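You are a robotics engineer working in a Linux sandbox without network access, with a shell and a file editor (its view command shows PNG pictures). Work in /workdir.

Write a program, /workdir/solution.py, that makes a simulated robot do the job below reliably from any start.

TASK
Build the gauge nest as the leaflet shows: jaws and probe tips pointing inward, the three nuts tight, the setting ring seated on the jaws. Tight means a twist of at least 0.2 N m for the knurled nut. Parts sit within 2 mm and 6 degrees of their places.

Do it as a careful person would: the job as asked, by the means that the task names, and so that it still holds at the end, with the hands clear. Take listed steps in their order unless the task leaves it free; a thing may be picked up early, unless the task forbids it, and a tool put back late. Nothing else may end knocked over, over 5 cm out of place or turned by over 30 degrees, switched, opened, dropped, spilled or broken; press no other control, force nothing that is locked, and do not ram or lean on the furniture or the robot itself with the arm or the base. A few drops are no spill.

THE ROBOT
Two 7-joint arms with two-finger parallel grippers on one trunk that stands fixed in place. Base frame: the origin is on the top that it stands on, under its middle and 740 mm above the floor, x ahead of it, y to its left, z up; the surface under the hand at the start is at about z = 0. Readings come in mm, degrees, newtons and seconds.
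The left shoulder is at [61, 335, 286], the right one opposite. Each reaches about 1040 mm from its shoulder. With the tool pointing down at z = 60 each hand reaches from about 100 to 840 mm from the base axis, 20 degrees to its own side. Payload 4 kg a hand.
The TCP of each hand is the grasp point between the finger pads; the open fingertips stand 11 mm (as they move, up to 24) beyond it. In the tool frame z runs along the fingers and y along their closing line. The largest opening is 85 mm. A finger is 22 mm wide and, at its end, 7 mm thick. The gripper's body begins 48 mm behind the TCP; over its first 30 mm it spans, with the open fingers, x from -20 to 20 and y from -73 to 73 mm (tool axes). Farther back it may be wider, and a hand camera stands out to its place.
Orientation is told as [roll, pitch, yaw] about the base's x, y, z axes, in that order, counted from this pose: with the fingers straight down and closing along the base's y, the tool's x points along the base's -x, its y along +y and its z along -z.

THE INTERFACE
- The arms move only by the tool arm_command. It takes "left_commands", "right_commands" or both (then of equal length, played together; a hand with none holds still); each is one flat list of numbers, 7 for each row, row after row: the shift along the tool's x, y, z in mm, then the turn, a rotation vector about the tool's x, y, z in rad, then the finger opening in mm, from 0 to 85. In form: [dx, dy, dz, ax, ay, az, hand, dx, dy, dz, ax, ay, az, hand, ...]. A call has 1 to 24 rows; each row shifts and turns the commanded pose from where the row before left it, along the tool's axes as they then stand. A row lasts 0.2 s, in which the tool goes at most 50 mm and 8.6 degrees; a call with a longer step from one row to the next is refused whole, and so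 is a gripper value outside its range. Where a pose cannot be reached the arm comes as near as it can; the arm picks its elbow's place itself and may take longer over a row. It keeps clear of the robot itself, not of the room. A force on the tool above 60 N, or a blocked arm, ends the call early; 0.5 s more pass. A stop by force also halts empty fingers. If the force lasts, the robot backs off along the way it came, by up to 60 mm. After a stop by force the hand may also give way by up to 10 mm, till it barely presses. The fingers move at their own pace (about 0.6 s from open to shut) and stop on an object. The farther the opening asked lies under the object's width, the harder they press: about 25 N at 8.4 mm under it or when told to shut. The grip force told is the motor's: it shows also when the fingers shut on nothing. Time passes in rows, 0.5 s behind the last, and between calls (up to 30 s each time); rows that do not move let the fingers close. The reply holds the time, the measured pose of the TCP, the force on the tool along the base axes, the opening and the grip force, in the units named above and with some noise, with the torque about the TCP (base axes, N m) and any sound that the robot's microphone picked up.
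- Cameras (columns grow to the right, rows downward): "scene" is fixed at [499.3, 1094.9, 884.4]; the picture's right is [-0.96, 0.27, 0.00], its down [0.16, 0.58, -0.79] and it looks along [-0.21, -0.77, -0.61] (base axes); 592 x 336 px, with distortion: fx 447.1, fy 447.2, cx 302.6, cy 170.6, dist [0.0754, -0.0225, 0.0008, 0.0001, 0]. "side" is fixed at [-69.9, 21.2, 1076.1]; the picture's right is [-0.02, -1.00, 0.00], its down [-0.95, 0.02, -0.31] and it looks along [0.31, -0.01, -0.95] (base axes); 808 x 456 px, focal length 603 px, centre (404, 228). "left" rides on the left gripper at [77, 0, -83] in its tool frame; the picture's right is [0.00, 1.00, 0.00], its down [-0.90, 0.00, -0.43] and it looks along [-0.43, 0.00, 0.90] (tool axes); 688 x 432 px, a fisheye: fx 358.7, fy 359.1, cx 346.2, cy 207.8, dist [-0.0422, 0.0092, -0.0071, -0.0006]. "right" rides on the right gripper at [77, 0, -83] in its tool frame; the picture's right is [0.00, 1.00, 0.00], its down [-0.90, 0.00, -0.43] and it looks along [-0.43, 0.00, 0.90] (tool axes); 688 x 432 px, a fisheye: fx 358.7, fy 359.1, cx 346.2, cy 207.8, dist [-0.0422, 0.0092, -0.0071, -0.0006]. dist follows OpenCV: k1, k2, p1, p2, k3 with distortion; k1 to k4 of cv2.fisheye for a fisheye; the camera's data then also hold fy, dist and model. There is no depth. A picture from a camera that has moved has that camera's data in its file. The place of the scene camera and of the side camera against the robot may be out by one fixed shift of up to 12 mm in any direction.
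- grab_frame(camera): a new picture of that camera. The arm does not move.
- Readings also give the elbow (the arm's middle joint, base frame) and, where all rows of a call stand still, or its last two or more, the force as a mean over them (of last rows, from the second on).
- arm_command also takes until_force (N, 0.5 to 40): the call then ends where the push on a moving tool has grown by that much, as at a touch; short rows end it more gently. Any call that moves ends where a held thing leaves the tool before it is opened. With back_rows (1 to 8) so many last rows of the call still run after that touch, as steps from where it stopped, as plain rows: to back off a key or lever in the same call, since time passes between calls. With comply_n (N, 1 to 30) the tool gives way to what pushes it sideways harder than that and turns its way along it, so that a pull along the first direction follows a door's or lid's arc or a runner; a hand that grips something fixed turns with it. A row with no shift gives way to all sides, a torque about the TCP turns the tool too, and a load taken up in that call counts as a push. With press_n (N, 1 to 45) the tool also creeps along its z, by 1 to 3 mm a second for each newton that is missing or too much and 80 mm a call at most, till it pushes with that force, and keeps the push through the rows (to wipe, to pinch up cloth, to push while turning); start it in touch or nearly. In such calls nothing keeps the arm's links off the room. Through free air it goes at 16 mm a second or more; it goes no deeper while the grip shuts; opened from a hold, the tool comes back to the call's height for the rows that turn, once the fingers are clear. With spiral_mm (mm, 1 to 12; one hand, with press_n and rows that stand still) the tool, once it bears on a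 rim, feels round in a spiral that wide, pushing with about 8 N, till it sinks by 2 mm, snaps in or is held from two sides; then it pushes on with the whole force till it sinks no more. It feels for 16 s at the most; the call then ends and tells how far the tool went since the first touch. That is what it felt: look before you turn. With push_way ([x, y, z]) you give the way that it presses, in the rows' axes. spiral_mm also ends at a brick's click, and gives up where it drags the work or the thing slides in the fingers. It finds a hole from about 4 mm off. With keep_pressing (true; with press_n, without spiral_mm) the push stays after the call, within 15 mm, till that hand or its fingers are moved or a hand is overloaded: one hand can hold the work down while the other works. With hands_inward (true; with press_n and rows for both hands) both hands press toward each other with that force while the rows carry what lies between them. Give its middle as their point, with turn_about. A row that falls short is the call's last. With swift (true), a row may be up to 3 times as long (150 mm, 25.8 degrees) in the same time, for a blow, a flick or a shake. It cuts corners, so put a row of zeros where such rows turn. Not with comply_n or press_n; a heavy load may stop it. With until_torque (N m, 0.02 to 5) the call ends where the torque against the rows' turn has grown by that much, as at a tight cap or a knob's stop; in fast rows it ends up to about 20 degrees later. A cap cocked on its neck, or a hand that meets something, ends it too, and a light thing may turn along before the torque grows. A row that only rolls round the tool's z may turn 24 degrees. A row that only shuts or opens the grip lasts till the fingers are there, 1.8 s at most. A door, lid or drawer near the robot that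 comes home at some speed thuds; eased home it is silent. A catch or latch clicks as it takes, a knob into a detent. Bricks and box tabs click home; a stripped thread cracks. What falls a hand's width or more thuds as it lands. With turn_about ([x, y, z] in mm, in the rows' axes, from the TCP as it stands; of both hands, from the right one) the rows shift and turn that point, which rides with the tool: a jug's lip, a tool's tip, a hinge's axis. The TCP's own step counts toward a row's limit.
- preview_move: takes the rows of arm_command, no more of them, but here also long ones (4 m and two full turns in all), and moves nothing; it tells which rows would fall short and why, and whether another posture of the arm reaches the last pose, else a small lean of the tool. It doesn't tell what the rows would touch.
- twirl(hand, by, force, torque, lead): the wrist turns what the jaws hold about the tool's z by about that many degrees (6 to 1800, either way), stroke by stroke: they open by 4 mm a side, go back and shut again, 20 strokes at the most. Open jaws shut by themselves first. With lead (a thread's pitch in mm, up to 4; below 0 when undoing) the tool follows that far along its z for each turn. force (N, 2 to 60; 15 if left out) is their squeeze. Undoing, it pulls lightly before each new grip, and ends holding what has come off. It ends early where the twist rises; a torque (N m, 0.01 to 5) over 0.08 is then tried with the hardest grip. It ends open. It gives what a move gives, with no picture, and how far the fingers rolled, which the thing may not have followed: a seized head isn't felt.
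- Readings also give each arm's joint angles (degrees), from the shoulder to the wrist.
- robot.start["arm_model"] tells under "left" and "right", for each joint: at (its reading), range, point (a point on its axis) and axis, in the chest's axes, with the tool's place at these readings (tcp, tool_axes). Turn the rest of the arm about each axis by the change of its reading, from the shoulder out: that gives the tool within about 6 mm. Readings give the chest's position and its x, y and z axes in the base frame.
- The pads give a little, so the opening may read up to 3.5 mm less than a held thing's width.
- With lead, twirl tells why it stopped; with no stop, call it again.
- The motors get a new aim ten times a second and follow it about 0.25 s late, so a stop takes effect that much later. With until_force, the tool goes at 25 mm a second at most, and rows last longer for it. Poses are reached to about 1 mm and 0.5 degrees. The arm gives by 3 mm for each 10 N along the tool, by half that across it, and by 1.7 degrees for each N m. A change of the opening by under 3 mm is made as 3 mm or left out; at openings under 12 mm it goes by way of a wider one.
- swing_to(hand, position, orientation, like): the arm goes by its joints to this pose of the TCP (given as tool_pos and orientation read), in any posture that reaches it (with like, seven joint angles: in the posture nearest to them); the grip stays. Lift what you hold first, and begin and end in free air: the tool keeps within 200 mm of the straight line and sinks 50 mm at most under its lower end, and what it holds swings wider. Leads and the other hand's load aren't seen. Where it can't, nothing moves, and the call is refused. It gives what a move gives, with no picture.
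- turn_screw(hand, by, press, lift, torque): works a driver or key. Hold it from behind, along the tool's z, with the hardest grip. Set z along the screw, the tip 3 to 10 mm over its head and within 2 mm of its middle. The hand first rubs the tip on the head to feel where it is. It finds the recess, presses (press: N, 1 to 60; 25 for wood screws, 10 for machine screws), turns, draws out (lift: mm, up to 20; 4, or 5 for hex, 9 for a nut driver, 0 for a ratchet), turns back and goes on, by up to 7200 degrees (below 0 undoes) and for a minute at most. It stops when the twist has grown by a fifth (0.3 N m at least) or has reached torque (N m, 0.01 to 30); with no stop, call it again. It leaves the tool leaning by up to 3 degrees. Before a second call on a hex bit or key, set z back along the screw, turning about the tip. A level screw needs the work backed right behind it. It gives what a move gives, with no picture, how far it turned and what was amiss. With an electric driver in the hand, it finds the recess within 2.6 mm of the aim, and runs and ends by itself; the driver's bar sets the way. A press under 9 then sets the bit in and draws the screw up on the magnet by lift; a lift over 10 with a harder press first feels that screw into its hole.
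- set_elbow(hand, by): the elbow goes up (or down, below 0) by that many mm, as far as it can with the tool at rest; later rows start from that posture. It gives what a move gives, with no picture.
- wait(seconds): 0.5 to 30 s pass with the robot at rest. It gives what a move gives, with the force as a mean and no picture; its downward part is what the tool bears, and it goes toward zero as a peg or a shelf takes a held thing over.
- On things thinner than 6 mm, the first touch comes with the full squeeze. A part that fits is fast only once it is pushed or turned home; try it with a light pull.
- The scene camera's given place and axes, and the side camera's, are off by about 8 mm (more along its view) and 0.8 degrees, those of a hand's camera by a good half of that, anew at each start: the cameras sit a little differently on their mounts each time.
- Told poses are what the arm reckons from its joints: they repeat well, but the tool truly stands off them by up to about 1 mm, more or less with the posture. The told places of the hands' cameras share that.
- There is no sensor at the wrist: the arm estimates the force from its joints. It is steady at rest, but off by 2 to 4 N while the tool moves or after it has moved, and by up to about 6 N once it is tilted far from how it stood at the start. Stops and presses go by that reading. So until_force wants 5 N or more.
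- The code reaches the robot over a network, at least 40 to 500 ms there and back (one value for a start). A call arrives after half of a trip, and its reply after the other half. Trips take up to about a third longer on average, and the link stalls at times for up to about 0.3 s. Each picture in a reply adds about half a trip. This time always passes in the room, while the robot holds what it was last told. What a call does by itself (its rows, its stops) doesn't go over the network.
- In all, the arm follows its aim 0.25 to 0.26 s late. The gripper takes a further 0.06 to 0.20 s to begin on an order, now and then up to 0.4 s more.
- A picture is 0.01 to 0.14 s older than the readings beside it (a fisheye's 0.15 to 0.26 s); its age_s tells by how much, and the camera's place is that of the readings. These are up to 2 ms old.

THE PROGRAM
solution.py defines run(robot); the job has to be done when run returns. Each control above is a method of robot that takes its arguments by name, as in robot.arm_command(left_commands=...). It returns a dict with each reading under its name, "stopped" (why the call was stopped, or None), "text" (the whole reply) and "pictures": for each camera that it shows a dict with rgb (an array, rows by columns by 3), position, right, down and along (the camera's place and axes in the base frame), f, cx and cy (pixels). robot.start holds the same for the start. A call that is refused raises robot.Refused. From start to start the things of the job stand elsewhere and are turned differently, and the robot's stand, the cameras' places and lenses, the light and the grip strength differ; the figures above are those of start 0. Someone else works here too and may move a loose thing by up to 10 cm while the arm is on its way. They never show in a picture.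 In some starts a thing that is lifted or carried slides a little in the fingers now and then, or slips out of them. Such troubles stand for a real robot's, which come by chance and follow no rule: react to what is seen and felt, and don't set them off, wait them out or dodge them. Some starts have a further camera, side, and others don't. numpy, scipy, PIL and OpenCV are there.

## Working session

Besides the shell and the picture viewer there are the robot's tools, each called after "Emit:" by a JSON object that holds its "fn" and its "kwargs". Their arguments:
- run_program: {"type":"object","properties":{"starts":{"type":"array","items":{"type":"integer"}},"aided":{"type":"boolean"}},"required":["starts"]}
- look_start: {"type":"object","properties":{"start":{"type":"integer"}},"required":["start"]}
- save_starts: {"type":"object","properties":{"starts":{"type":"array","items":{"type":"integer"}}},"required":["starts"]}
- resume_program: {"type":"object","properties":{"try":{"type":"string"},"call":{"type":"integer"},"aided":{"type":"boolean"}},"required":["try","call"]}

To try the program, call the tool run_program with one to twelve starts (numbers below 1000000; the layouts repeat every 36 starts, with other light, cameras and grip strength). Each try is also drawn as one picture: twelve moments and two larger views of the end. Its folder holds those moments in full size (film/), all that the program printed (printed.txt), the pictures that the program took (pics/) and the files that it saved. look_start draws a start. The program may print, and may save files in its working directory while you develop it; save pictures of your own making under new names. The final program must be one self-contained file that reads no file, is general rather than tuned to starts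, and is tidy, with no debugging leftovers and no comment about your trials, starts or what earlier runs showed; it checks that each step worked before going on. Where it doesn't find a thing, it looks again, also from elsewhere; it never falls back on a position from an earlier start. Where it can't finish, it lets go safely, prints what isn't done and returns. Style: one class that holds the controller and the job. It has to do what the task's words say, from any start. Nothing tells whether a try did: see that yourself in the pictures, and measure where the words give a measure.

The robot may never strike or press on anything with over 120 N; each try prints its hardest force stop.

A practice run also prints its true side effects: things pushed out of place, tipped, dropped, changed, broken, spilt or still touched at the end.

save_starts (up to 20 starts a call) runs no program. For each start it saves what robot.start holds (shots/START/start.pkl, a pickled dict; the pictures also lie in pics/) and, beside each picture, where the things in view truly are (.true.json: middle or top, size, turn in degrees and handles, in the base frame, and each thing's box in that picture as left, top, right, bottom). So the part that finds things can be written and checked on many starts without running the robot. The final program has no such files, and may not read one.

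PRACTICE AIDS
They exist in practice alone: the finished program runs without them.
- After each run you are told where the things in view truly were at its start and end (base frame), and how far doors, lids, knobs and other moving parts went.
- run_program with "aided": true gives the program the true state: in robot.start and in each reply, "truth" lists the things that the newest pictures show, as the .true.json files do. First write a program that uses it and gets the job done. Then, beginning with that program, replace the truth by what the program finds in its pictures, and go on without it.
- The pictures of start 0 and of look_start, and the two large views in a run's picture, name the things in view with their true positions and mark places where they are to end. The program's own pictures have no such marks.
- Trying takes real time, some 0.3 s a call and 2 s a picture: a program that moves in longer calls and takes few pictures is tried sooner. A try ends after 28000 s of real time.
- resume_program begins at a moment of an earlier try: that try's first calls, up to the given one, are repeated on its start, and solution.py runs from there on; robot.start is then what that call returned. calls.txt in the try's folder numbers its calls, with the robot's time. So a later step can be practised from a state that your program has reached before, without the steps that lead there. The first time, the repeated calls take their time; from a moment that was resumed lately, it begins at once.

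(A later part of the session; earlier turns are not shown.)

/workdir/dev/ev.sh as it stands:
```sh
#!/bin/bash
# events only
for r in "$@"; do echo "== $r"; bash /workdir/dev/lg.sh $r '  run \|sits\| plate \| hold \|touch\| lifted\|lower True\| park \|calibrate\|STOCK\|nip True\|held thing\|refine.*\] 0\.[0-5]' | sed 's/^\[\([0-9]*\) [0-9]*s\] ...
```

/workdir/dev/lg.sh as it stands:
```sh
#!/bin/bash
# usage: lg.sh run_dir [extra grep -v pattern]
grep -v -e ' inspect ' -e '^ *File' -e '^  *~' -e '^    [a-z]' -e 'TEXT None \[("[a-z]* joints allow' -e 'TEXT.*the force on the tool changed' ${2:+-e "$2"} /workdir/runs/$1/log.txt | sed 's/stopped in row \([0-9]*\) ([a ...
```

```bash
cd /workdir && for r in 028_start52 028_start53; do bash dev/lg.sh $r | grep 'DRAG\|NOW\|dragged\|SETB\|touch' | sed 's/array//g; s/^\[[0-9 ]*s\] //; s/Mz.*//' | tr '\n' ' ' | sed 's/DRAG/\n/g' | cut -c1-210; done
```

```text
 right nut [394 -585 0.] [35 -61 0.] [0.29 0.5 -0.82] -195 touch [391.6 -590.4 39.8] w 0.0 dragged [426.5 -650.8 39.6] F [-1 0 6.]  NOW [(([428., -645., 14.]), ([-0., 0., -1.]))] 
 right cradle [247 -482 0.] [35 61 0.] [-0.66 0.38 -0.64] -190 touch [275.8 -487.2 54.4] w 0.0 dragged [311.2 -425.7 30.8] F [0 -2 -0.]  NOW [(([252., -456., -0.]), ([0., 0., 1.]))] 
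 right probe [374 -485 7.] [-35 61 0.] [-0.17 0.3 -0.94] -248 touch [372.8 -484.2 40.1] w 0.0 dragged [340.7 -427.9 26] F [1 -6 7.]  NOW [(([308., -484., 7.]), ([0., 0., 1.])), (([370., -478., 7.]), ([0., 0., 1
 left jaw [179 -248 0.] [35 61 0.] [0 0 -1.] -189 touch [175.9 -239.7 46.6] w 0.0 dragged [210.6 -182.3 46.6] F [-1 -3 8.]  NOW [(([213., -340., 0.]), ([0., 0., 1.])), (([212., -191., 0.]), ([0., 0., 1.]))] 
 right ring [403 -848 0.] [-70 0 0.] [-0.5 -0.29 -0.82] -241 touch [409 -877.6 47.7] w 0.0 dragged [341 -879.6 47.6] F [3 -4 8.]  NOW [(([347., -856., 0.]), ([0., 0., 1.]))] 
 right nut [428 -645 14.] [0 -70 0.] [0 -0.77 -0.64] -144 touch [428.1 -632.6 37.7] w 0.0 dragged [428.2 -703 37.5] F [-1 0 9.]  NOW [(([428., -715., 0.]), ([0., 0., 1.]))] 
 right cradle [252 -456 -0.] [61 35 0.] [-0.3 0.17 -0.94] -249 touch [269.8 -455.2 58.6] w 0.0 dragged [331.2 -420.7 34.5] F [0 -1 -0.]  NOW [(([261., -453., 0.]), ([0., 0., 1.]))] 
 right probe [370 -478 7.] [-35 61 0.] [0 0 -1.] -253 touch [368.2 -477.9 37.2] w 0.0 dragged [335.1 -419.1 23.7] F [1 -5 7.]  NOW [(([308., -484., 7.]), ([0., 0., 1.])), (([364., -467., 7.]), ([0., 0., 1.]))] 
 right jaw [212 -191 0.] [35 61 0.] [-0.57 0 -0.82] -216 touch [218.7 -184.4 45] w 0.0 dragged [253 -123.9 45] F [-1 -2 9.]  NOW [(([247., -130., 0.]), ([0., 0., 1.]))] 
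 right ring [347 -856 0.] [0 70 0.] [-0.38 -0.66 -0.64] -203 touch [350.9 -809.7 45.2] w 0.0 dragged [350.8 -743.9 45] F [0 -7 8.]  

 right nut [325 -104 0.] [0 70 0.] [0 0 -1.] -291 touch [324.2 -104.4 37.6] w 0.0 dragged [325.3 -33.6 37.8] F [-1 -2 7.]  NOW [(([326., -33., 0.]), ([0., 0., 1.]))] 
 right cradle [219 -274 0.] [61 -35 0.] [-0.5 -0.29 -0.82] -219 touch [242.6 -272.6 56.9] w 0.0 dragged [302.7 -307 25.9] F [-3 2 -1.]  NOW [(([247., -284., 23.]), ([-1., 0., 0.]))] 
 right probe [352 50 7.] [-70 0 0.] [-0.38 0.66 -0.64] -193 touch [357.5 41.1 37.3] w 0.0 dragged [290.3 40.1 23.2] F [1 -1 7.]  NOW [(([418., -32., 7.]), ([0., 0., 1.])), (([343., 45., 7.]), ([0., 0., 1.]))] 
 right jaw [310 370 0.] [70 0 0.] [0.3 0.17 -0.94] -248 touch [302.8 367.7 46.4] w 0.0 dragged [372.7 369.5 46.2] F [-4 -3 8.]  NOW [(([316., 426., 0.]), ([0., 0., 1.])), (([380., 372., 0.]), ([0., 0., 1.]))] 
 right ring [202 -49 0.] [61 35 0.] [0 0 -1.] -251 touch [182.3 -21.8 49.6] w 0.0 dragged [243.1 14 49.6] F [-4 0 8.]  NOW [(([242., -24., 0.]), ([0., 0., 1.]))] 
 right nut [326 -33 0.] [35 -61 0.] [0.29 -0.5 -0.82] -222 touch [323 -29.7 39.6] w 0.0 dragged [359.5 -89 39.5] F [-3 1 9.]  NOW [(([362., -93., -0.]), ([0., 0., 1.]))] 
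 right cradle [247 -284 23.] [70 0 0.] [-0.66 -0.38 -0.64] -190 touch [272.5 -281.2 65] w 0.0 dragged [340.5 -281 65.3] F [-8 3 9.]  NOW [(([315., -283., 23.]), ([-1., 0., 0.]))] 
 right probe [343 45 7.] [0 -70 0.] [0.17 0.3 -0.94] -256 touch [343.2 46.2 39.3] w 0.0 dragged [344.1 -22.3 39] F [-2 3 7.]  NOW [(([418., -32., 7.]), ([0., 0., 1.])), (([344., -23., 7.]), ([0., 0., 1.]))] 
 left jaw [316 426 0.] [0 -70 0.] [0 0 -1.] -238 touch [308.2 426.4 46.9] w 0.0 dragged [308.2 356.5 46.7] F [0 0 8.]  NOW [(([380., 372., 0.]), ([0., 0., 1.])), (([316., 356., 0.]), ([0., 0., 1.]))] 
 left ring [242 -24 0.] [35 61 0.] [-0.5 -0.29 -0.82] -226 touch [249.4 13.9 47.9] w 0.0 dragged [282.9 72.2 48] F [0 -8 6.]  
```

```bash
cd /workdir && echo fast toss quiet > dev/mode.txt
```

```text
(no output)
```

Emit:
{"fn": "run_program", "kwargs": {"starts": [54,55,56,57,58,59,60,61]}}

```text
start 54: the program ran to its end; ended at 725 s after 230 calls; force stops 0; side effects: none; picture: runs/029_start54/film.png
truly, at the start (base frame, mm): stepped jaw middle [215.0, -386.0, 12.0], turned 54.0 degrees; probe cradle middle [358.0, -616.0, 18.0], turned 28.0 degrees; gauge probe middle [95.0, -532.0, 7.0], turned -20.0 degrees; stepped jaw middle [281.0, -311.0, 12.0], turned 44.0 degrees; probe cradle middle [521.0, -895.0, 18.0], turned -94.0 degrees; gauge probe middle [296.0, -970.0, 7.0], turned 59.0 degrees; stepped jaw middle [355.0, -269.0, 12.0], turned -116.0 degrees; probe cradle middle [202.0, -585.0, 18.0], turned 143.0 degrees; gauge probe middle [140.0, -815.0, 7.0], turned 140.0 degrees; setting ring middle [271.0, -753.0, 13.0], turned -178.0 degrees; knurled nut middle [75.0, -659.0, 7.0], turned 6.0 degrees; knurled nut middle [461.0, -690.0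, 7.0], turned -15.0 degrees; knurled nut middle [404.0, -842.0, 7.0], turned 109.0 degrees; leaflet middle [587.0, 0.0, 133.0], turned -90.0 degrees; rubber boot middle [393.0, -172.0, 35.0], turned 180.0 degrees; cage ring middle [403.0, 37.0, 6.0], turned 180.0 degrees
truly, at the end (base frame, mm): stepped jaw middle [195.0, -572.0, 12.0], turned -26.0 degrees; probe cradle middle [358.0, -616.0, 18.0], turned 28.0 degrees; gauge probe middle [95.0, -532.0, 7.0], turned -20.0 degrees; stepped jaw middle [450.0, -280.0, 11.0], turned 90.0 degrees; probe cradle middle [521.0, -895.0, 18.0], turned -94.0 degrees; gauge probe middle [296.0, -970.0, 7.0], turned 59.0 degrees; stepped jaw middle [312.0, -533.0, 24.0], turned -120.0 degrees; probe cradle middle [184.0, -607.0, 18.0], turned -178.0 degrees; gauge probe middle [140.0, -815.0, 7.0], turned 140.0 degrees; setting ring middle [271.0, -753.0, 13.0], turned -178.0 degrees; knurled nut middle [75.0, -659.0, 7.0], turned 6.0 degrees; knurled nut middle [461.0, -690.0, 7.0], turned -15.0 degrees; knurled nut middle [404.0, -842.0, 7.0], turned 109.0 degrees; thumb nut middle [253.0, 545.0, 7.0], turned 180.0 degrees; thumb nut middle [253.0, 615.0, 7.0], turned 180.0 degrees; dust plug middle [313.0, 295.0, 15.0], turned 180.0 degrees
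Not done: 2 x fit a jaw; 3 x fit a nut; 3 x fit a cradle; 3 x fit a probe; 1 x fit a ring; 3 x tighten a nut

start 55: the program ran to its end; ended at 1001 s after 423 calls; force stops 0; side effects: none; picture: runs/029_start55/film.png
truly, at the start (base frame, mm): stepped jaw middle [143.0, 21.0, 12.0], turned 78.0 degrees; probe cradle middle [53.0, -219.0, 18.0], turned -24.0 degrees; gauge probe middle [241.0, -678.0, 7.0], turned -91.0 degrees; stepped jaw middle [227.0, -35.0, 12.0], turned 150.0 degrees; probe cradle middle [38.0, -663.0, 18.0], turned -100.0 degrees; gauge probe middle [309.0, -392.0, 7.0], turned 93.0 degrees; stepped jaw middle [41.0, -146.0, 12.0], turned 166.0 degrees; probe cradle middle [344.0, -285.0, 18.0], turned 133.0 degrees; gauge probe middle [165.0, -467.0, 7.0], turned -137.0 degrees; setting ring middle [238.0, -379.0, 13.0], turned 86.0 degrees; knurled nut middle [310.0, -613.0, 7.0], turned 67.0 degrees; knurled nut middle [364.0, -353.0, 7.0], turned 93.0 degrees; knurled nut middle [329.0, -709.0, 7.0], turned -125.0 degrees; probe rest middle [193.0, -582.0, 11.0], turned -90.0 degrees; rubber boot middle [293.0, 128.0, 35.0], turned -180.0 degrees; leaflet middle [522.0, -285.0, 133.0], turned -89.0 degrees
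truly, at the end (base frame, mm): stepped jaw middle [291.0, -188.0, 24.0], turned 0.0 degrees; probe cradle middle [53.0, -219.0, 18.0], turned -24.0 degrees; gauge probe middle [241.0, -678.0, 7.0], turned -91.0 degrees; stepped jaw middle [-29.0, -160.0, 11.0], turned -90.0 degrees; probe cradle middle [38.0, -663.0, 18.0], turned -100.0 degrees; gauge probe middle [309.0, -392.0, 7.0], turned 93.0 degrees; stepped jaw middle [212.0, -142.0, 24.0], turned 120.0 degrees; probe cradle middle [344.0, -285.0, 18.0], turned 133.0 degrees; gauge probe middle [165.0, -467.0, 7.0], turned -137.0 degrees; setting ring middle [238.0, -379.0, 13.0], turned 86.0 degrees; knurled nut middle [310.0, -613.0, 7.0], turned 67.0 degrees; knurled nut middle [364.0, -353.0, 7.0], turned 93.0 degrees; knurled nut middle [329.0, -709.0, 7.0], turned -125.0 degrees; leaflet middle [487.0, 300.0, 133.0], turned -90.0 degrees; inner race middle [300.0, 425.0, 17.0], turned -70.0 degrees; cage ring middle [303.0, 337.0, 6.0], turned -180.0 degrees
Not done: 1 x fit a jaw; 3 x fit a nut; 3 x fit a cradle; 3 x fit a probe; 1 x fit a ring; 3 x tighten a nut

start 56: the program ran to its end; ended at 1058 s after 556 calls; force stops 0; side effects: none; picture: runs/029_start56/film.png
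truly, at the start (base frame, mm): stepped jaw middle [455.0, -1.0, 12.0], turned -88.0 degrees; probe cradle middle [76.0, -535.0, 18.0], turned -71.0 degrees; gauge probe middle [428.0, -497.0, 7.0], turned 3.0 degrees; stepped jaw middle [365.0, 23.0, 12.0], turned 149.0 degrees; probe cradle middle [397.0, -328.0, 18.0], turned -151.0 degrees; gauge probe middle [500.0, -672.0, 7.0], turned 1.0 degrees; stepped jaw middle [206.0, 27.0, 12.0], turned -124.0 degrees; probe cradle middle [70.0, -645.0, 18.0], turned -120.0 degrees; gauge probe middle [412.0, -586.0, 7.0], turned 50.0 degrees; setting ring middle [292.0, -487.0, 13.0], turned -21.0 degrees; knurled nut middle [323.0, -672.0, 7.0], turned 13.0 degrees; knurled nut middle [210.0, -768.0, 7.0], turned -42.0 degrees; knurled nut middle [463.0, -340.0, 7.0], turned 70.0 degrees; rubber boot middle [393.0, 128.0, 35.0], turned -180.0 degrees; leaflet middle [617.0, -273.0, 133.0], turned -90.0 degrees; probe rest middle [293.0, -582.0, 11.0], turned -90.0 degrees
truly, at the end (base frame, mm): stepped jaw middle [311.0, -234.0, 24.0], turned -121.0 degrees; probe cradle middle [260.0, -188.0, 30.0], turned -180.0 degrees; gauge probe middle [259.0, -188.0, 39.0], turned -180.0 degrees; stepped jaw middle [390.0, -188.0, 24.0], turned -1.0 degrees; probe cradle middle [377.0, -256.0, 30.0], turned 120.0 degrees; gauge probe middle [378.0, -119.0, 39.0], turned 59.0 degrees; stepped jaw middle [312.0, -142.0, 24.0], turned 121.0 degrees; probe cradle middle [377.0, -120.0, 30.0], turned 59.0 degrees; gauge probe middle [379.0, -257.0, 39.0], turned -60.0 degrees; setting ring middle [337.0, -188.0, 39.0], turned 52.0 degrees; knurled nut middle [306.0, -243.0, 39.0], turned 91.0 degrees; knurled nut middle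 [402.0, -188.0, 39.0], turned 123.0 degrees; knurled nut middle [306.0, -133.0, 39.0], turned 133.0 degrees; outer race middle [263.0, 510.0, 13.0], turned -78.0 degrees; ball cage middle [368.0, 510.0, 9.0], turned -98.0 degrees; probe rest middle [293.0, -582.0, 11.0], turned -90.0 degrees
The gauge nest is built.

start 57: the program ran to its end; ended at 1304 s after 273 calls; force stops 0; side effects: bj ball0 was pushed out of place; bj ball5 was pushed out of place; picture: runs/029_start57/film.png
truly, at the start (base frame, mm): stepped jaw middle [473.0, 395.0, 12.0], turned -96.0 degrees; probe cradle middle [409.0, -172.0, 18.0], turned 36.0 degrees; gauge probe middle [399.0, 30.0, 7.0], turned 149.0 degrees; stepped jaw middle [196.0, 323.0, 12.0], turned -133.0 degrees; probe cradle middle [539.0, -264.0, 18.0], turned -122.0 degrees; gauge probe middle [440.0, -32.0, 7.0], turned 5.0 degrees; stepped jaw middle [398.0, 343.0, 12.0], turned -116.0 degrees; probe cradle middle [430.0, 123.0, 18.0], turned 52.0 degrees; gauge probe middle [359.0, -355.0, 7.0], turned 18.0 degrees; setting ring middle [114.0, 18.0, 13.0], turned 22.0 degrees; knurled nut middle [327.0, -23.0, 7.0], turned 150.0 degrees; knurled nut middle [93.0, -214.0, 7.0], turned -56.0 degrees; knurled nut middle [420.0, -285.0, 7.0], turned 174.0 degrees; leaflet middle [587.0, 700.0, 133.0], turned -90.0 degrees; rubber boot middle [393.0, 528.0, 35.0], turned 180.0 degrees; steel ball middle [297.0, 553.0, 16.0], turned 180.0 degrees
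truly, at the end (base frame, mm): stepped jaw middle [312.0, 166.0, 24.0], turned -120.0 degrees; probe cradle middle [409.0, -172.0, 18.0], turned 36.0 degrees; gauge probe middle [399.0, 30.0, 7.0], turned 149.0 degrees; stepped jaw middle [108.0, 286.0, 11.0], turned 121.0 degrees; probe cradle middle [539.0, -264.0, 18.0], turned -122.0 degrees; gauge probe middle [440.0, -32.0, 7.0], turned 5.0 degrees; stepped jaw middle [390.0, 212.0, 24.0], turned 0.0 degrees; probe cradle middle [430.0, 123.0, 18.0], turned 52.0 degrees; gauge probe middle [359.0, -355.0, 7.0], turned 18.0 degrees; setting ring middle [114.0, 18.0, 13.0], turned 22.0 degrees; knurled nut middle [327.0, -23.0, 7.0], turned 150.0 degrees; knurled nut middle [93.0, -214.0, 7.0], turned -56.0 degrees; knurled nut middle [420.0, -285.0, 7.0], turned 174.0 degrees; probe rest middle [293.0, -182.0, 11.0], turned -90.0 degrees; outer race middle [263.0, 910.0, 13.0], turned -78.0 degrees; steel ball middle [209.0, 521.0, 18.0], turned 110.0 degrees
Not done: 1 x fit a jaw; 3 x fit a nut; 3 x fit a cradle; 3 x fit a probe; 1 x fit a ring; 3 x tighten a nut

start 58: the program ran to its end; ended at 744 s after 212 calls; force stops 0; side effects: none; picture: runs/029_start58/film.png
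truly, at the start (base frame, mm): stepped jaw middle [363.0, 363.0, 12.0], turned -111.0 degrees; probe cradle middle [232.0, -111.0, 18.0], turned 27.0 degrees; gauge probe middle [369.0, -263.0, 7.0], turned 108.0 degrees; stepped jaw middle [266.0, 346.0, 12.0], turned -29.0 degrees; probe cradle middle [467.0, 0.0, 18.0], turned -171.0 degrees; gauge probe middle [457.0, -84.0, 7.0], turned -149.0 degrees; stepped jaw middle [479.0, 365.0, 12.0], turned -2.0 degrees; probe cradle middle [408.0, 59.0, 18.0], turned 147.0 degrees; gauge probe middle [267.0, 110.0, 7.0], turned -65.0 degrees; setting ring middle [232.0, -361.0, 13.0], turned -101.0 degrees; knurled nut middle [219.0, 13.0, 7.0], turned 0.0 degrees; knurled nut middle [380.0, -51.0, 7.0], turned 171.0 degrees; knurled nut middle [231.0, -281.0, 7.0], turned 171.0 degrees; rubber boot middle [393.0, 528.0, 35.0], turned 180.0 degrees; leaflet middle [587.0, 700.0, 133.0], turned -90.0 degrees; leaflet middle [617.0, 100.0, 133.0], turned -90.0 degrees
truly, at the end (base frame, mm): stepped jaw middle [330.0, 27.0, 11.0], turned 120.0 degrees; probe cradle middle [232.0, -111.0, 18.0], turned 27.0 degrees; gauge probe middle [369.0, -263.0, 7.0], turned 108.0 degrees; stepped jaw middle [312.0, 167.0, 24.0], turned -120.0 degrees; probe cradle middle [467.0, 0.0, 18.0], turned -171.0 degrees; gauge probe middle [457.0, -84.0, 7.0], turned -149.0 degrees; stepped jaw middle [390.0, 212.0, 24.0], turned 0.0 degrees; probe cradle middle [408.0, 59.0, 18.0], turned 147.0 degrees; gauge probe middle [267.0, 110.0, 7.0], turned -65.0 degrees; setting ring middle [232.0, -361.0, 13.0], turned -101.0 degrees; knurled nut middle [219.0, 13.0, 7.0], turned 0.0 degrees; knurled nut middle [380.0, -51.0, 7.0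], turned 171.0 degrees; knurled nut middle [231.0, -281.0, 7.0], turned 171.0 degrees; probe rest middle [293.0, -182.0, 11.0], turned -90.0 degrees; outer race middle [263.0, 910.0, 13.0], turned -78.0 degrees; steel ball middle [229.0, 553.0, 16.0], turned 180.0 degrees
Not done: 1 x fit a jaw; 3 x fit a nut; 3 x fit a cradle; 3 x fit a probe; 1 x fit a ring; 3 x tighten a nut

start 59: the program ran to its end; ended at 1385 s after 261 calls; force stops 0; side effects: none; picture: runs/029_start59/film.png
truly, at the start (base frame, mm): stepped jaw middle [222.0, 319.0, 12.0], turned 88.0 degrees; probe cradle middle [123.0, -39.0, 18.0], turned 178.0 degrees; gauge probe middle [130.0, -149.0, 7.0], turned 65.0 degrees; stepped jaw middle [464.0, 61.0, 12.0], turned 165.0 degrees; probe cradle middle [380.0, 63.0, 18.0], turned 49.0 degrees; gauge probe middle [152.0, 89.0, 7.0], turned -86.0 degrees; stepped jaw middle [453.0, 321.0, 12.0], turned -89.0 degrees; probe cradle middle [179.0, -273.0, 18.0], turned -38.0 degrees; gauge probe middle [451.0, -324.0, 7.0], turned -88.0 degrees; setting ring middle [543.0, -228.0, 13.0], turned 48.0 degrees; knurled nut middle [422.0, -325.0, 7.0], turned 25.0 degrees; knurled nut middle [326.0, -21.0, 7.0], turned -1.0 degrees; knurled nut middle [484.0, -133.0, 7.0], turned 111.0 degrees; rubber boot middle [393.0, 528.0, 35.0], turned 180.0 degrees; leaflet middle [623.0, 140.0, 133.0], turned -88.0 degrees; steel ball middle [297.0, 517.0, 16.0], turned 180.0 degrees
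truly, at the end (base frame, mm): stepped jaw middle [391.0, 212.0, 24.0], turned 0.0 degrees; probe cradle middle [123.0, -39.0, 18.0], turned 178.0 degrees; gauge probe middle [130.0, -149.0, 7.0], turned 65.0 degrees; stepped jaw middle [409.0, 78.0, 29.0], turned 24.0 degrees; probe cradle middle [374.0, 56.0, 18.0], turned 41.0 degrees; gauge probe middle [152.0, 89.0, 7.0], turned -86.0 degrees; stepped jaw middle [312.0, 167.0, 24.0], turned -120.0 degrees; probe cradle middle [179.0, -273.0, 18.0], turned -38.0 degrees; gauge probe middle [451.0, -324.0, 7.0], turned -88.0 degrees; setting ring middle [543.0, -228.0, 13.0], turned 48.0 degrees; knurled nut middle [422.0, -325.0, 7.0], turned 25.0 degrees; knurled nut middle [326.0, -21.0, 7.0], turned -1.0 degrees; knurled nut middle [484.0, -133.0, 7.0], turned 111.0 degrees; probe rest middle [293.0, -182.0, 11.0], turned -90.0 degrees; steel ball middle [229.0, 553.0, 16.0], turned 180.0 degrees; outer race middle [263.0, 910.0, 13.0], turned -78.0 degrees
Not done: 1 x fit a jaw; 3 x fit a nut; 3 x fit a cradle; 3 x fit a probe; 1 x fit a ring; 3 x tighten a nut

start 60: the program ran to its end; ended at 1740 s after 812 calls; force stops 0; side effects: none; picture: runs/029_start60/film.png
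truly, at the start (base frame, mm): stepped jaw middle [40.0, 193.0, 12.0], turned -101.0 degrees; probe cradle middle [371.0, -404.0, 18.0], turned -164.0 degrees; gauge probe middle [89.0, -122.0, 7.0], turned -45.0 degrees; stepped jaw middle [156.0, 5.0, 12.0], turned -107.0 degrees; probe cradle middle [268.0, -131.0, 18.0], turned -68.0 degrees; gauge probe middle [155.0, -185.0, 7.0], turned 9.0 degrees; stepped jaw middle [242.0, 273.0, 12.0], turned 131.0 degrees; probe cradle middle [164.0, -90.0, 18.0], turned 91.0 degrees; gauge probe middle [271.0, -404.0, 7.0], turned 57.0 degrees; setting ring middle [347.0, -281.0, 13.0], turned 23.0 degrees; knurled nut middle [26.0, -190.0, 7.0], turned -94.0 degrees; knurled nut middle [92.0, -456.0, 7.0], turned -157.0 degrees; knurled nut middle [176.0, -360.0, 7.0], turned -105.0 degrees; leaflet middle [502.0, 26.0, 133.0], turned -94.0 degrees; probe rest middle [193.0, -282.0, 11.0], turned -90.0 degrees
truly, at the end (base frame, mm): stepped jaw middle [291.0, 112.0, 24.0], turned 0.0 degrees; probe cradle middle [277.0, 179.0, 30.0], turned -120.0 degrees; gauge probe middle [277.0, 44.0, 39.0], turned -60.0 degrees; stepped jaw middle [211.0, 66.0, 24.0], turned -120.0 degrees; probe cradle middle [277.0, 45.0, 30.0], turned -60.0 degrees; gauge probe middle [278.0, 181.0, 39.0], turned 60.0 degrees; stepped jaw middle [212.0, 158.0, 24.0], turned 120.0 degrees; probe cradle middle [160.0, 112.0, 30.0], turned 0.0 degrees; gauge probe middle [159.0, 112.0, 39.0], turned -180.0 degrees; setting ring middle [238.0, 111.0, 39.0], turned 97.0 degrees; knurled nut middle [302.0, 112.0, 39.0], turned -54.0 degrees; knurled nut middle [206.0, 167.0, 39.0], turned 164.0 degrees; knurled nut middle [206.0, 56.0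, 39.0], turned 53.0 degrees; steel ball middle [129.0, 453.0, 16.0], turned 180.0 degrees; steel ball middle [163.0, 453.0, 16.0], turned 180.0 degrees; steel ball middle [197.0, 453.0, 16.0], turned 180.0 degrees
The gauge nest is built.

start 61: the program ran to its end; ended at 1430 s after 621 calls; force stops 4, the hardest at 77 N; side effects: none; picture: runs/029_start61/film.png
truly, at the start (base frame, mm): stepped jaw middle [296.0, -377.0, 12.0], turned 153.0 degrees; probe cradle middle [157.0, -1091.0, 18.0], turned 74.0 degrees; gauge probe middle [306.0, -1105.0, 7.0], turned -130.0 degrees; stepped jaw middle [554.0, -406.0, 12.0], turned 154.0 degrees; probe cradle middle [157.0, -793.0, 18.0], turned 21.0 degrees; gauge probe middle [236.0, -803.0, 7.0], turned 37.0 degrees; stepped jaw middle [221.0, -696.0, 12.0], turned 66.0 degrees; probe cradle middle [392.0, -814.0, 18.0], turned -169.0 degrees; gauge probe middle [439.0, -1006.0, 7.0], turned -18.0 degrees; setting ring middle [65.0, -653.0, 13.0], turned 43.0 degrees; knurled nut middle [427.0, -884.0, 7.0], turned 0.0 degrees; knurled nut middle [329.0, -789.0, 7.0], turned -26.0 degrees; knurled nut middle [311.0, -708.0, 7.0], turned 160.0 degrees; leaflet middle [537.0, -50.0, 133.0], turned -90.0 degrees; cage ring middle [353.0, -13.0, 6.0], turned 180.0 degrees; rubber boot middle [343.0, -222.0, 35.0], turned 180.0 degrees
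truly, at the end (base frame, mm): stepped jaw middle [261.0, -493.0, 24.0], turned 120.0 degrees; probe cradle middle [210.0, -538.0, 30.0], turned -180.0 degrees; gauge probe middle [327.0, -607.0, 39.0], turned -60.0 degrees; stepped jaw middle [340.0, -538.0, 24.0], turned 0.0 degrees; probe cradle middle [327.0, -606.0, 30.0], turned -60.0 degrees; gauge probe middle [328.0, -469.0, 39.0], turned 60.0 degrees; stepped jaw middle [261.0, -584.0, 24.0], turned -120.0 degrees; probe cradle middle [327.0, -470.0, 30.0], turned 60.0 degrees; gauge probe middle [209.0, -538.0, 39.0], turned -180.0 degrees; setting ring middle [288.0, -539.0, 39.0], turned 112.0 degrees; knurled nut middle [256.0, -594.0, 39.0], turned 78.0 degrees; knurled nut middle [352.0, -538.0, 39.0], turned 36.0 degrees; knurled nut middle [256.0, -483.0, 39.0], turned 30.0 degrees; dust plug middle [263.0, 245.0, 15.0], turned 180.0 degrees; ball cage middle [318.0, 160.0, 9.0], turned -98.0 degrees; probe rest middle [243.0, -932.0, 11.0], turned -90.0 degrees
The gauge nest is built.
```

```bash
cd /workdir && W=110 bash dev/ev.sh 029_start54 | cut -c1-100 | head -64
```

```text
== 029_start54

25 P right jaw [356 -270 0.] tilt 0 w 22 cost 98 seat 2
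30 rf jaw [-0.7 0.7 0 0 0 -0.2] 1.04
40 rel [311 -534 13.] 2
44 P right jaw [281 -311 0.] tilt 8 w 22 cost 46 MOVE
48 rf jaw [0.6 -0.7 0 0 0 0.6] 1.12
55 rel [420 -320 0.] None
57 P right jaw [420 -320 0.] tilt 0 w 22 cost 41 seat 0
61 rf jaw [-0.2 0.3 0 0 0 -0.3] 1.1
68 ! TOSSED jaw [388 -387 97.]
74 rf jaw [2.2 -3.3 -1.4 21 -2.8 -5.1] 0.75 [0.1 -0.93 0.36 14.12]
77 rf jaw [-5.1 5 -4.6 -36.9 -3.9 -16.7] 0.67 [-0.25 0.76 0.6 15.89]
77 rf jaw [-3.6 -22.6 18.7 -114.8 -32.7 83.4] 0.68 [0.31 0 -0.95 32.84]
80 rf jaw [-0.3 0 -0.1 0 0.3 -0] 0.75 [0 -1 0 10.85]
80 rf jaw [-1.2 0 0.2 -0.2 0 180] 0.69 [0 -1 0 10.85]
80 rf jaw [-24.4 -20.1 24.6 -90.5 52.6 -90.5] 0.69 [0 0 1 12.]
80 rf jaw [14 12.5 4.6 -30.1 0 92.7] 0.6 [0.31 0 -0.95 20.84]
80 rf jaw [0.3 0 0.1 0 -0.2 0] 0.93 [0 -1 0 10.85]
80 rf jaw [3.2 1 20.8 177.5 -3 28.1] 0.72 [0.31 0 -0.95 32.84]
86 P right jaw [213 -386 0.] tilt 16 w 49 cost 62 MOVE
90 rf jaw [-0.4 0.3 0 0 0 0.6] 1.07
97 rel [420 -320 0.] None
99 P right jaw [420 -320 0.] tilt 0 w 22 cost 56 seat 0
103 rf jaw [0.8 1.1 0 0 0 -0.2] 1.21
108 ! a jaw slipped out of the fingers
114 rf jaw [0.5 0.1 0.2 -0.1 0 0.2] 1.08 [0.31 0 -0.95 20.84]
114 rf jaw [-3.5 -6.3 -0.5 -10.8 6.6 -9.2] 0.6 [0.17 -0.97 -0.18 17.1]
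120 P right jaw [432 -398 21.] tilt 8 w 22 cost 345 MOVE
124 rf jaw [-1.2 0.1 -0.4 0.1 0 -0.4] 1.13 [0.31 0 -0.95 20.84]
128 ! a jaw slipped out of the fingers
134 rf jaw [-0.4 -0.9 0.2 -1.6 0.6 0.8] 0.64 [-0.01 -1 -0.03 23.74]
137 rf jaw [-12.2 -13.6 4.1 -7.3 -7.3 89.8] 0.92 [-1 0 0 36.45]
137 rf jaw [20.6 0 5.8 0 -127.9 0] 0.76 [0 -1 0 10.85]
143 P right jaw [330 -479 36.] tilt 27 w 22 cost 59 MOVE
147 ! a jaw is no longer where it was seen
156 rf jaw [8.8 13.4 16.7 18.9 -170.4 18.2] 0.66 [0.97 0.23 0.11 27.63]
159 rf jaw [-0.1 0 0.7 0 -0.5 0] 0.9 [0 -1 0 10.85]
159 rf jaw [0 0.1 24.3 0 179.9 4.5] 0.68 [-1 0 0 36.45]
159 P right jaw [407 -315 11.] tilt 0 w 49 cost 338 MOVE
163 rf jaw [0.7 0 -2.1 0 0.2 -0] 1.07 [0 -1 0 10.85]
170 rel [380 -700 11.] None
172 P right jaw [380 -700 11.] tilt 27 w 49 cost 97 MOVE
176 rf jaw [0.4 0 0.3 0 -0.1 0] 1.18 [0 -1 0 10.85]
184 rel [180 -680 0.] None
186 P right jaw [180 -680 0.] tilt 0 w 22 cost 111 seat 1
191 rf jaw [-0.4 -0.7 0 0 0 0.2] 1.19
197 ! TOSSED jaw [281 -555 108.]
203 rf jaw [0.2 -0.4 0 0 0 0.1] 1.1
203 rf jaw [-13.6 -9 22.6 127.1 127.1 -0.5] 0.75 [0 1 0 22.85]
203 rf jaw [-9.9 -2.4 -0.3 -0.4 2.3 -15.5] 0.62 [-0.96 -0.27 -0.04 46.34]
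203 rf jaw [3.9 9.7 -11.3 53.7 0 -165.3] 0.64 [0.31 0 -0.95 32.84]
209 P right jaw [504 -281 11.] tilt 16 w 49 cost 361 MOVE
213 rf jaw [-0.7 0 0.8 0 -0.1 0] 1.16 [0 -1 0 10.85]
220 rel [440 -280 11.] None
222 P right jaw [440 -280 11.] tilt 27 w 49 cost 115 MOVE
227 rf jaw [0 0 0 0 0 0.] 0.6 [0 -1 0 10.85]
227 ! a jaw is no longer where it was seen
230 END ['2 x fit a jaw', '3 x fit a nut', '3 x fit a cradle', '3 x fit a probe', '1 x fit a ring', 
```

```bash
cd /workdir && ls && cat dev/mode.txt && wc -l src/*.py && W=110 bash dev/ev.sh 029_start58 | tail -50
```

```text
dev
pics
runs
shots
solution.py
src
start0
v
fast toss quiet
    78 src/a_head.py
    61 src/b_shape0.py
   141 src/b_shape1.py
   170 src/c_vision.py
   139 src/d_arm.py
    66 src/e_room.py
   271 src/f_find.py
   170 src/f_grasp.py
   310 src/g_motion.py
   167 src/h_stock.py
   419 src/i_job.py
  1992 total
129 P left jaw [228 372 11.] tilt 27 w 49 cost 383 MOVE
133 rf jaw [1.5 0 -0.6 0 -1 0] 0.68 [0 -1 0 10.85]
141 rel [320 20 11.] None
143 P left jaw [320 20 11.] tilt 27 w 49 cost 102 MOVE
148 ! a jaw is no longer where it was seen
154 rf jaw [-0.8 0 13.6 -180 0 1.2] 0.74 [0 -1 0 10.85]
154 rf jaw [1.6 -1.1 -3.6 -2.3 1.2 9.7] 0.64 [-0.17 -0.98 -0.04 23.91]
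157 rf jaw [-0.3 0 -0.3 0 0.5 -0] 0.76 [0 -1 0 10.85]
157 rf jaw [0.3 0 0.3 0 -0.4 0] 0.75 [0 -1 0 10.85]
160 rf jaw [-1.5 0 0.3 0 2.3 -0] 0.63 [0 -1 0 10.85]
160 rf jaw [-10.7 -6.3 -7.3 52.4 64.7 -38.1] 0.64 [1 0 0 24.45]
160 rf jaw [3.6 0 -1.2 0 -8.3 0] 0.76 [0 -1 0 10.85]
160 rf jaw [1 -10 -0.2 -82.3 -9.4 -36.7] 0.67 [0.31 0 -0.95 20.84]
160 rf jaw [10.5 8.7 13.9 87.6 -7.1 21] 0.7 [0 -1 0 22.85]
160 rf jaw [-1.9 -1.2 -0.1 20.9 3.3 -5.2] 0.66 [0.08 -0.93 0.36 12.01]
163 rf jaw [16.5 10.9 11.1 12.3 121.2 -121.2] 0.96 [0 0 1 12.]
163 ! no way to grasp a jaw
166 rf jaw [-0.1 0.2 0 0 0 -1.2] 1.05 [0 0 1 12.]
166 ! no way to grasp a jaw
169 rf jaw [-0.8 -0.3 0 0 0 1.5] 1.07 [0 0 1 12.]
169 ! no way to grasp a jaw
172 rf jaw [0.2 -0.5 0 0 0 0] 0.95 [0 0 1 12.]
172 ! no way to grasp a jaw
172 P left jaw [312 166 12.] tilt 45 w 22 cost 164 MOVE
176 rf jaw [0.8 0.6 0 0 0 -0.4] 0.89 [0 0 1 12.]
176 ! a jaw lies otherwise than it seemed from afar
179 rf jaw [-0.5 -0.1 0 0 0 -0.1] 1.16 [0 0 1 12.]
179 ! no way to grasp a jaw
182 rf jaw [-0.8 -0.4 0 0 0 0.3] 1.03 [0 0 1 12.]
182 ! no way to grasp a jaw
182 P left jaw [312 166 12.] tilt 45 w 22 cost 293 MOVE
186 rf jaw [1.1 0.6 0 0 0 0.2] 0.85 [0 0 1 12.]
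186 ! a jaw lies otherwise than it seemed from afar
189 rf jaw [-0.3 -0.6 0 0 0 -0.2] 0.99 [0 0 1 12.]
189 ! no way to grasp a jaw
189 P left jaw [312 167 12.] tilt 45 w 22 cost 138 MOVE
193 rf jaw [-0.2 0.6 0 0 0 -0.3] 0.88 [0 0 1 12.]
193 ! a jaw lies otherwise than it seemed from afar
196 rf jaw [-0.2 0 0 0 0 0.2] 1.07 [0 0 1 12.]
196 ! no way to grasp a jaw
199 rf jaw [0 -0.2 0 0 0 -0.7] 0.78 [0 0 1 12.]
199 ! no way to grasp a jaw
202 rf jaw [0.5 -0.5 0 0 0 0.7] 0.97 [0 0 1 12.]
202 ! no way to grasp a jaw
202 P left jaw [312 167 12.] tilt 45 w 22 cost 328 MOVE
206 rf jaw [0.2 1 0 0 0 -0.1] 0.9 [0 0 1 12.]
206 ! a jaw lies otherwise than it seemed from afar
209 rf jaw [-0.2 -0.2 0 0 0 0.2] 1.16 [0 0 1 12.]
209 ! no way to grasp a jaw
212 END ['1 x fit a jaw', '3 x fit a nut', '3 x fit a cradle', '3 x fit a probe', '1 x fit a ring', '3 
```

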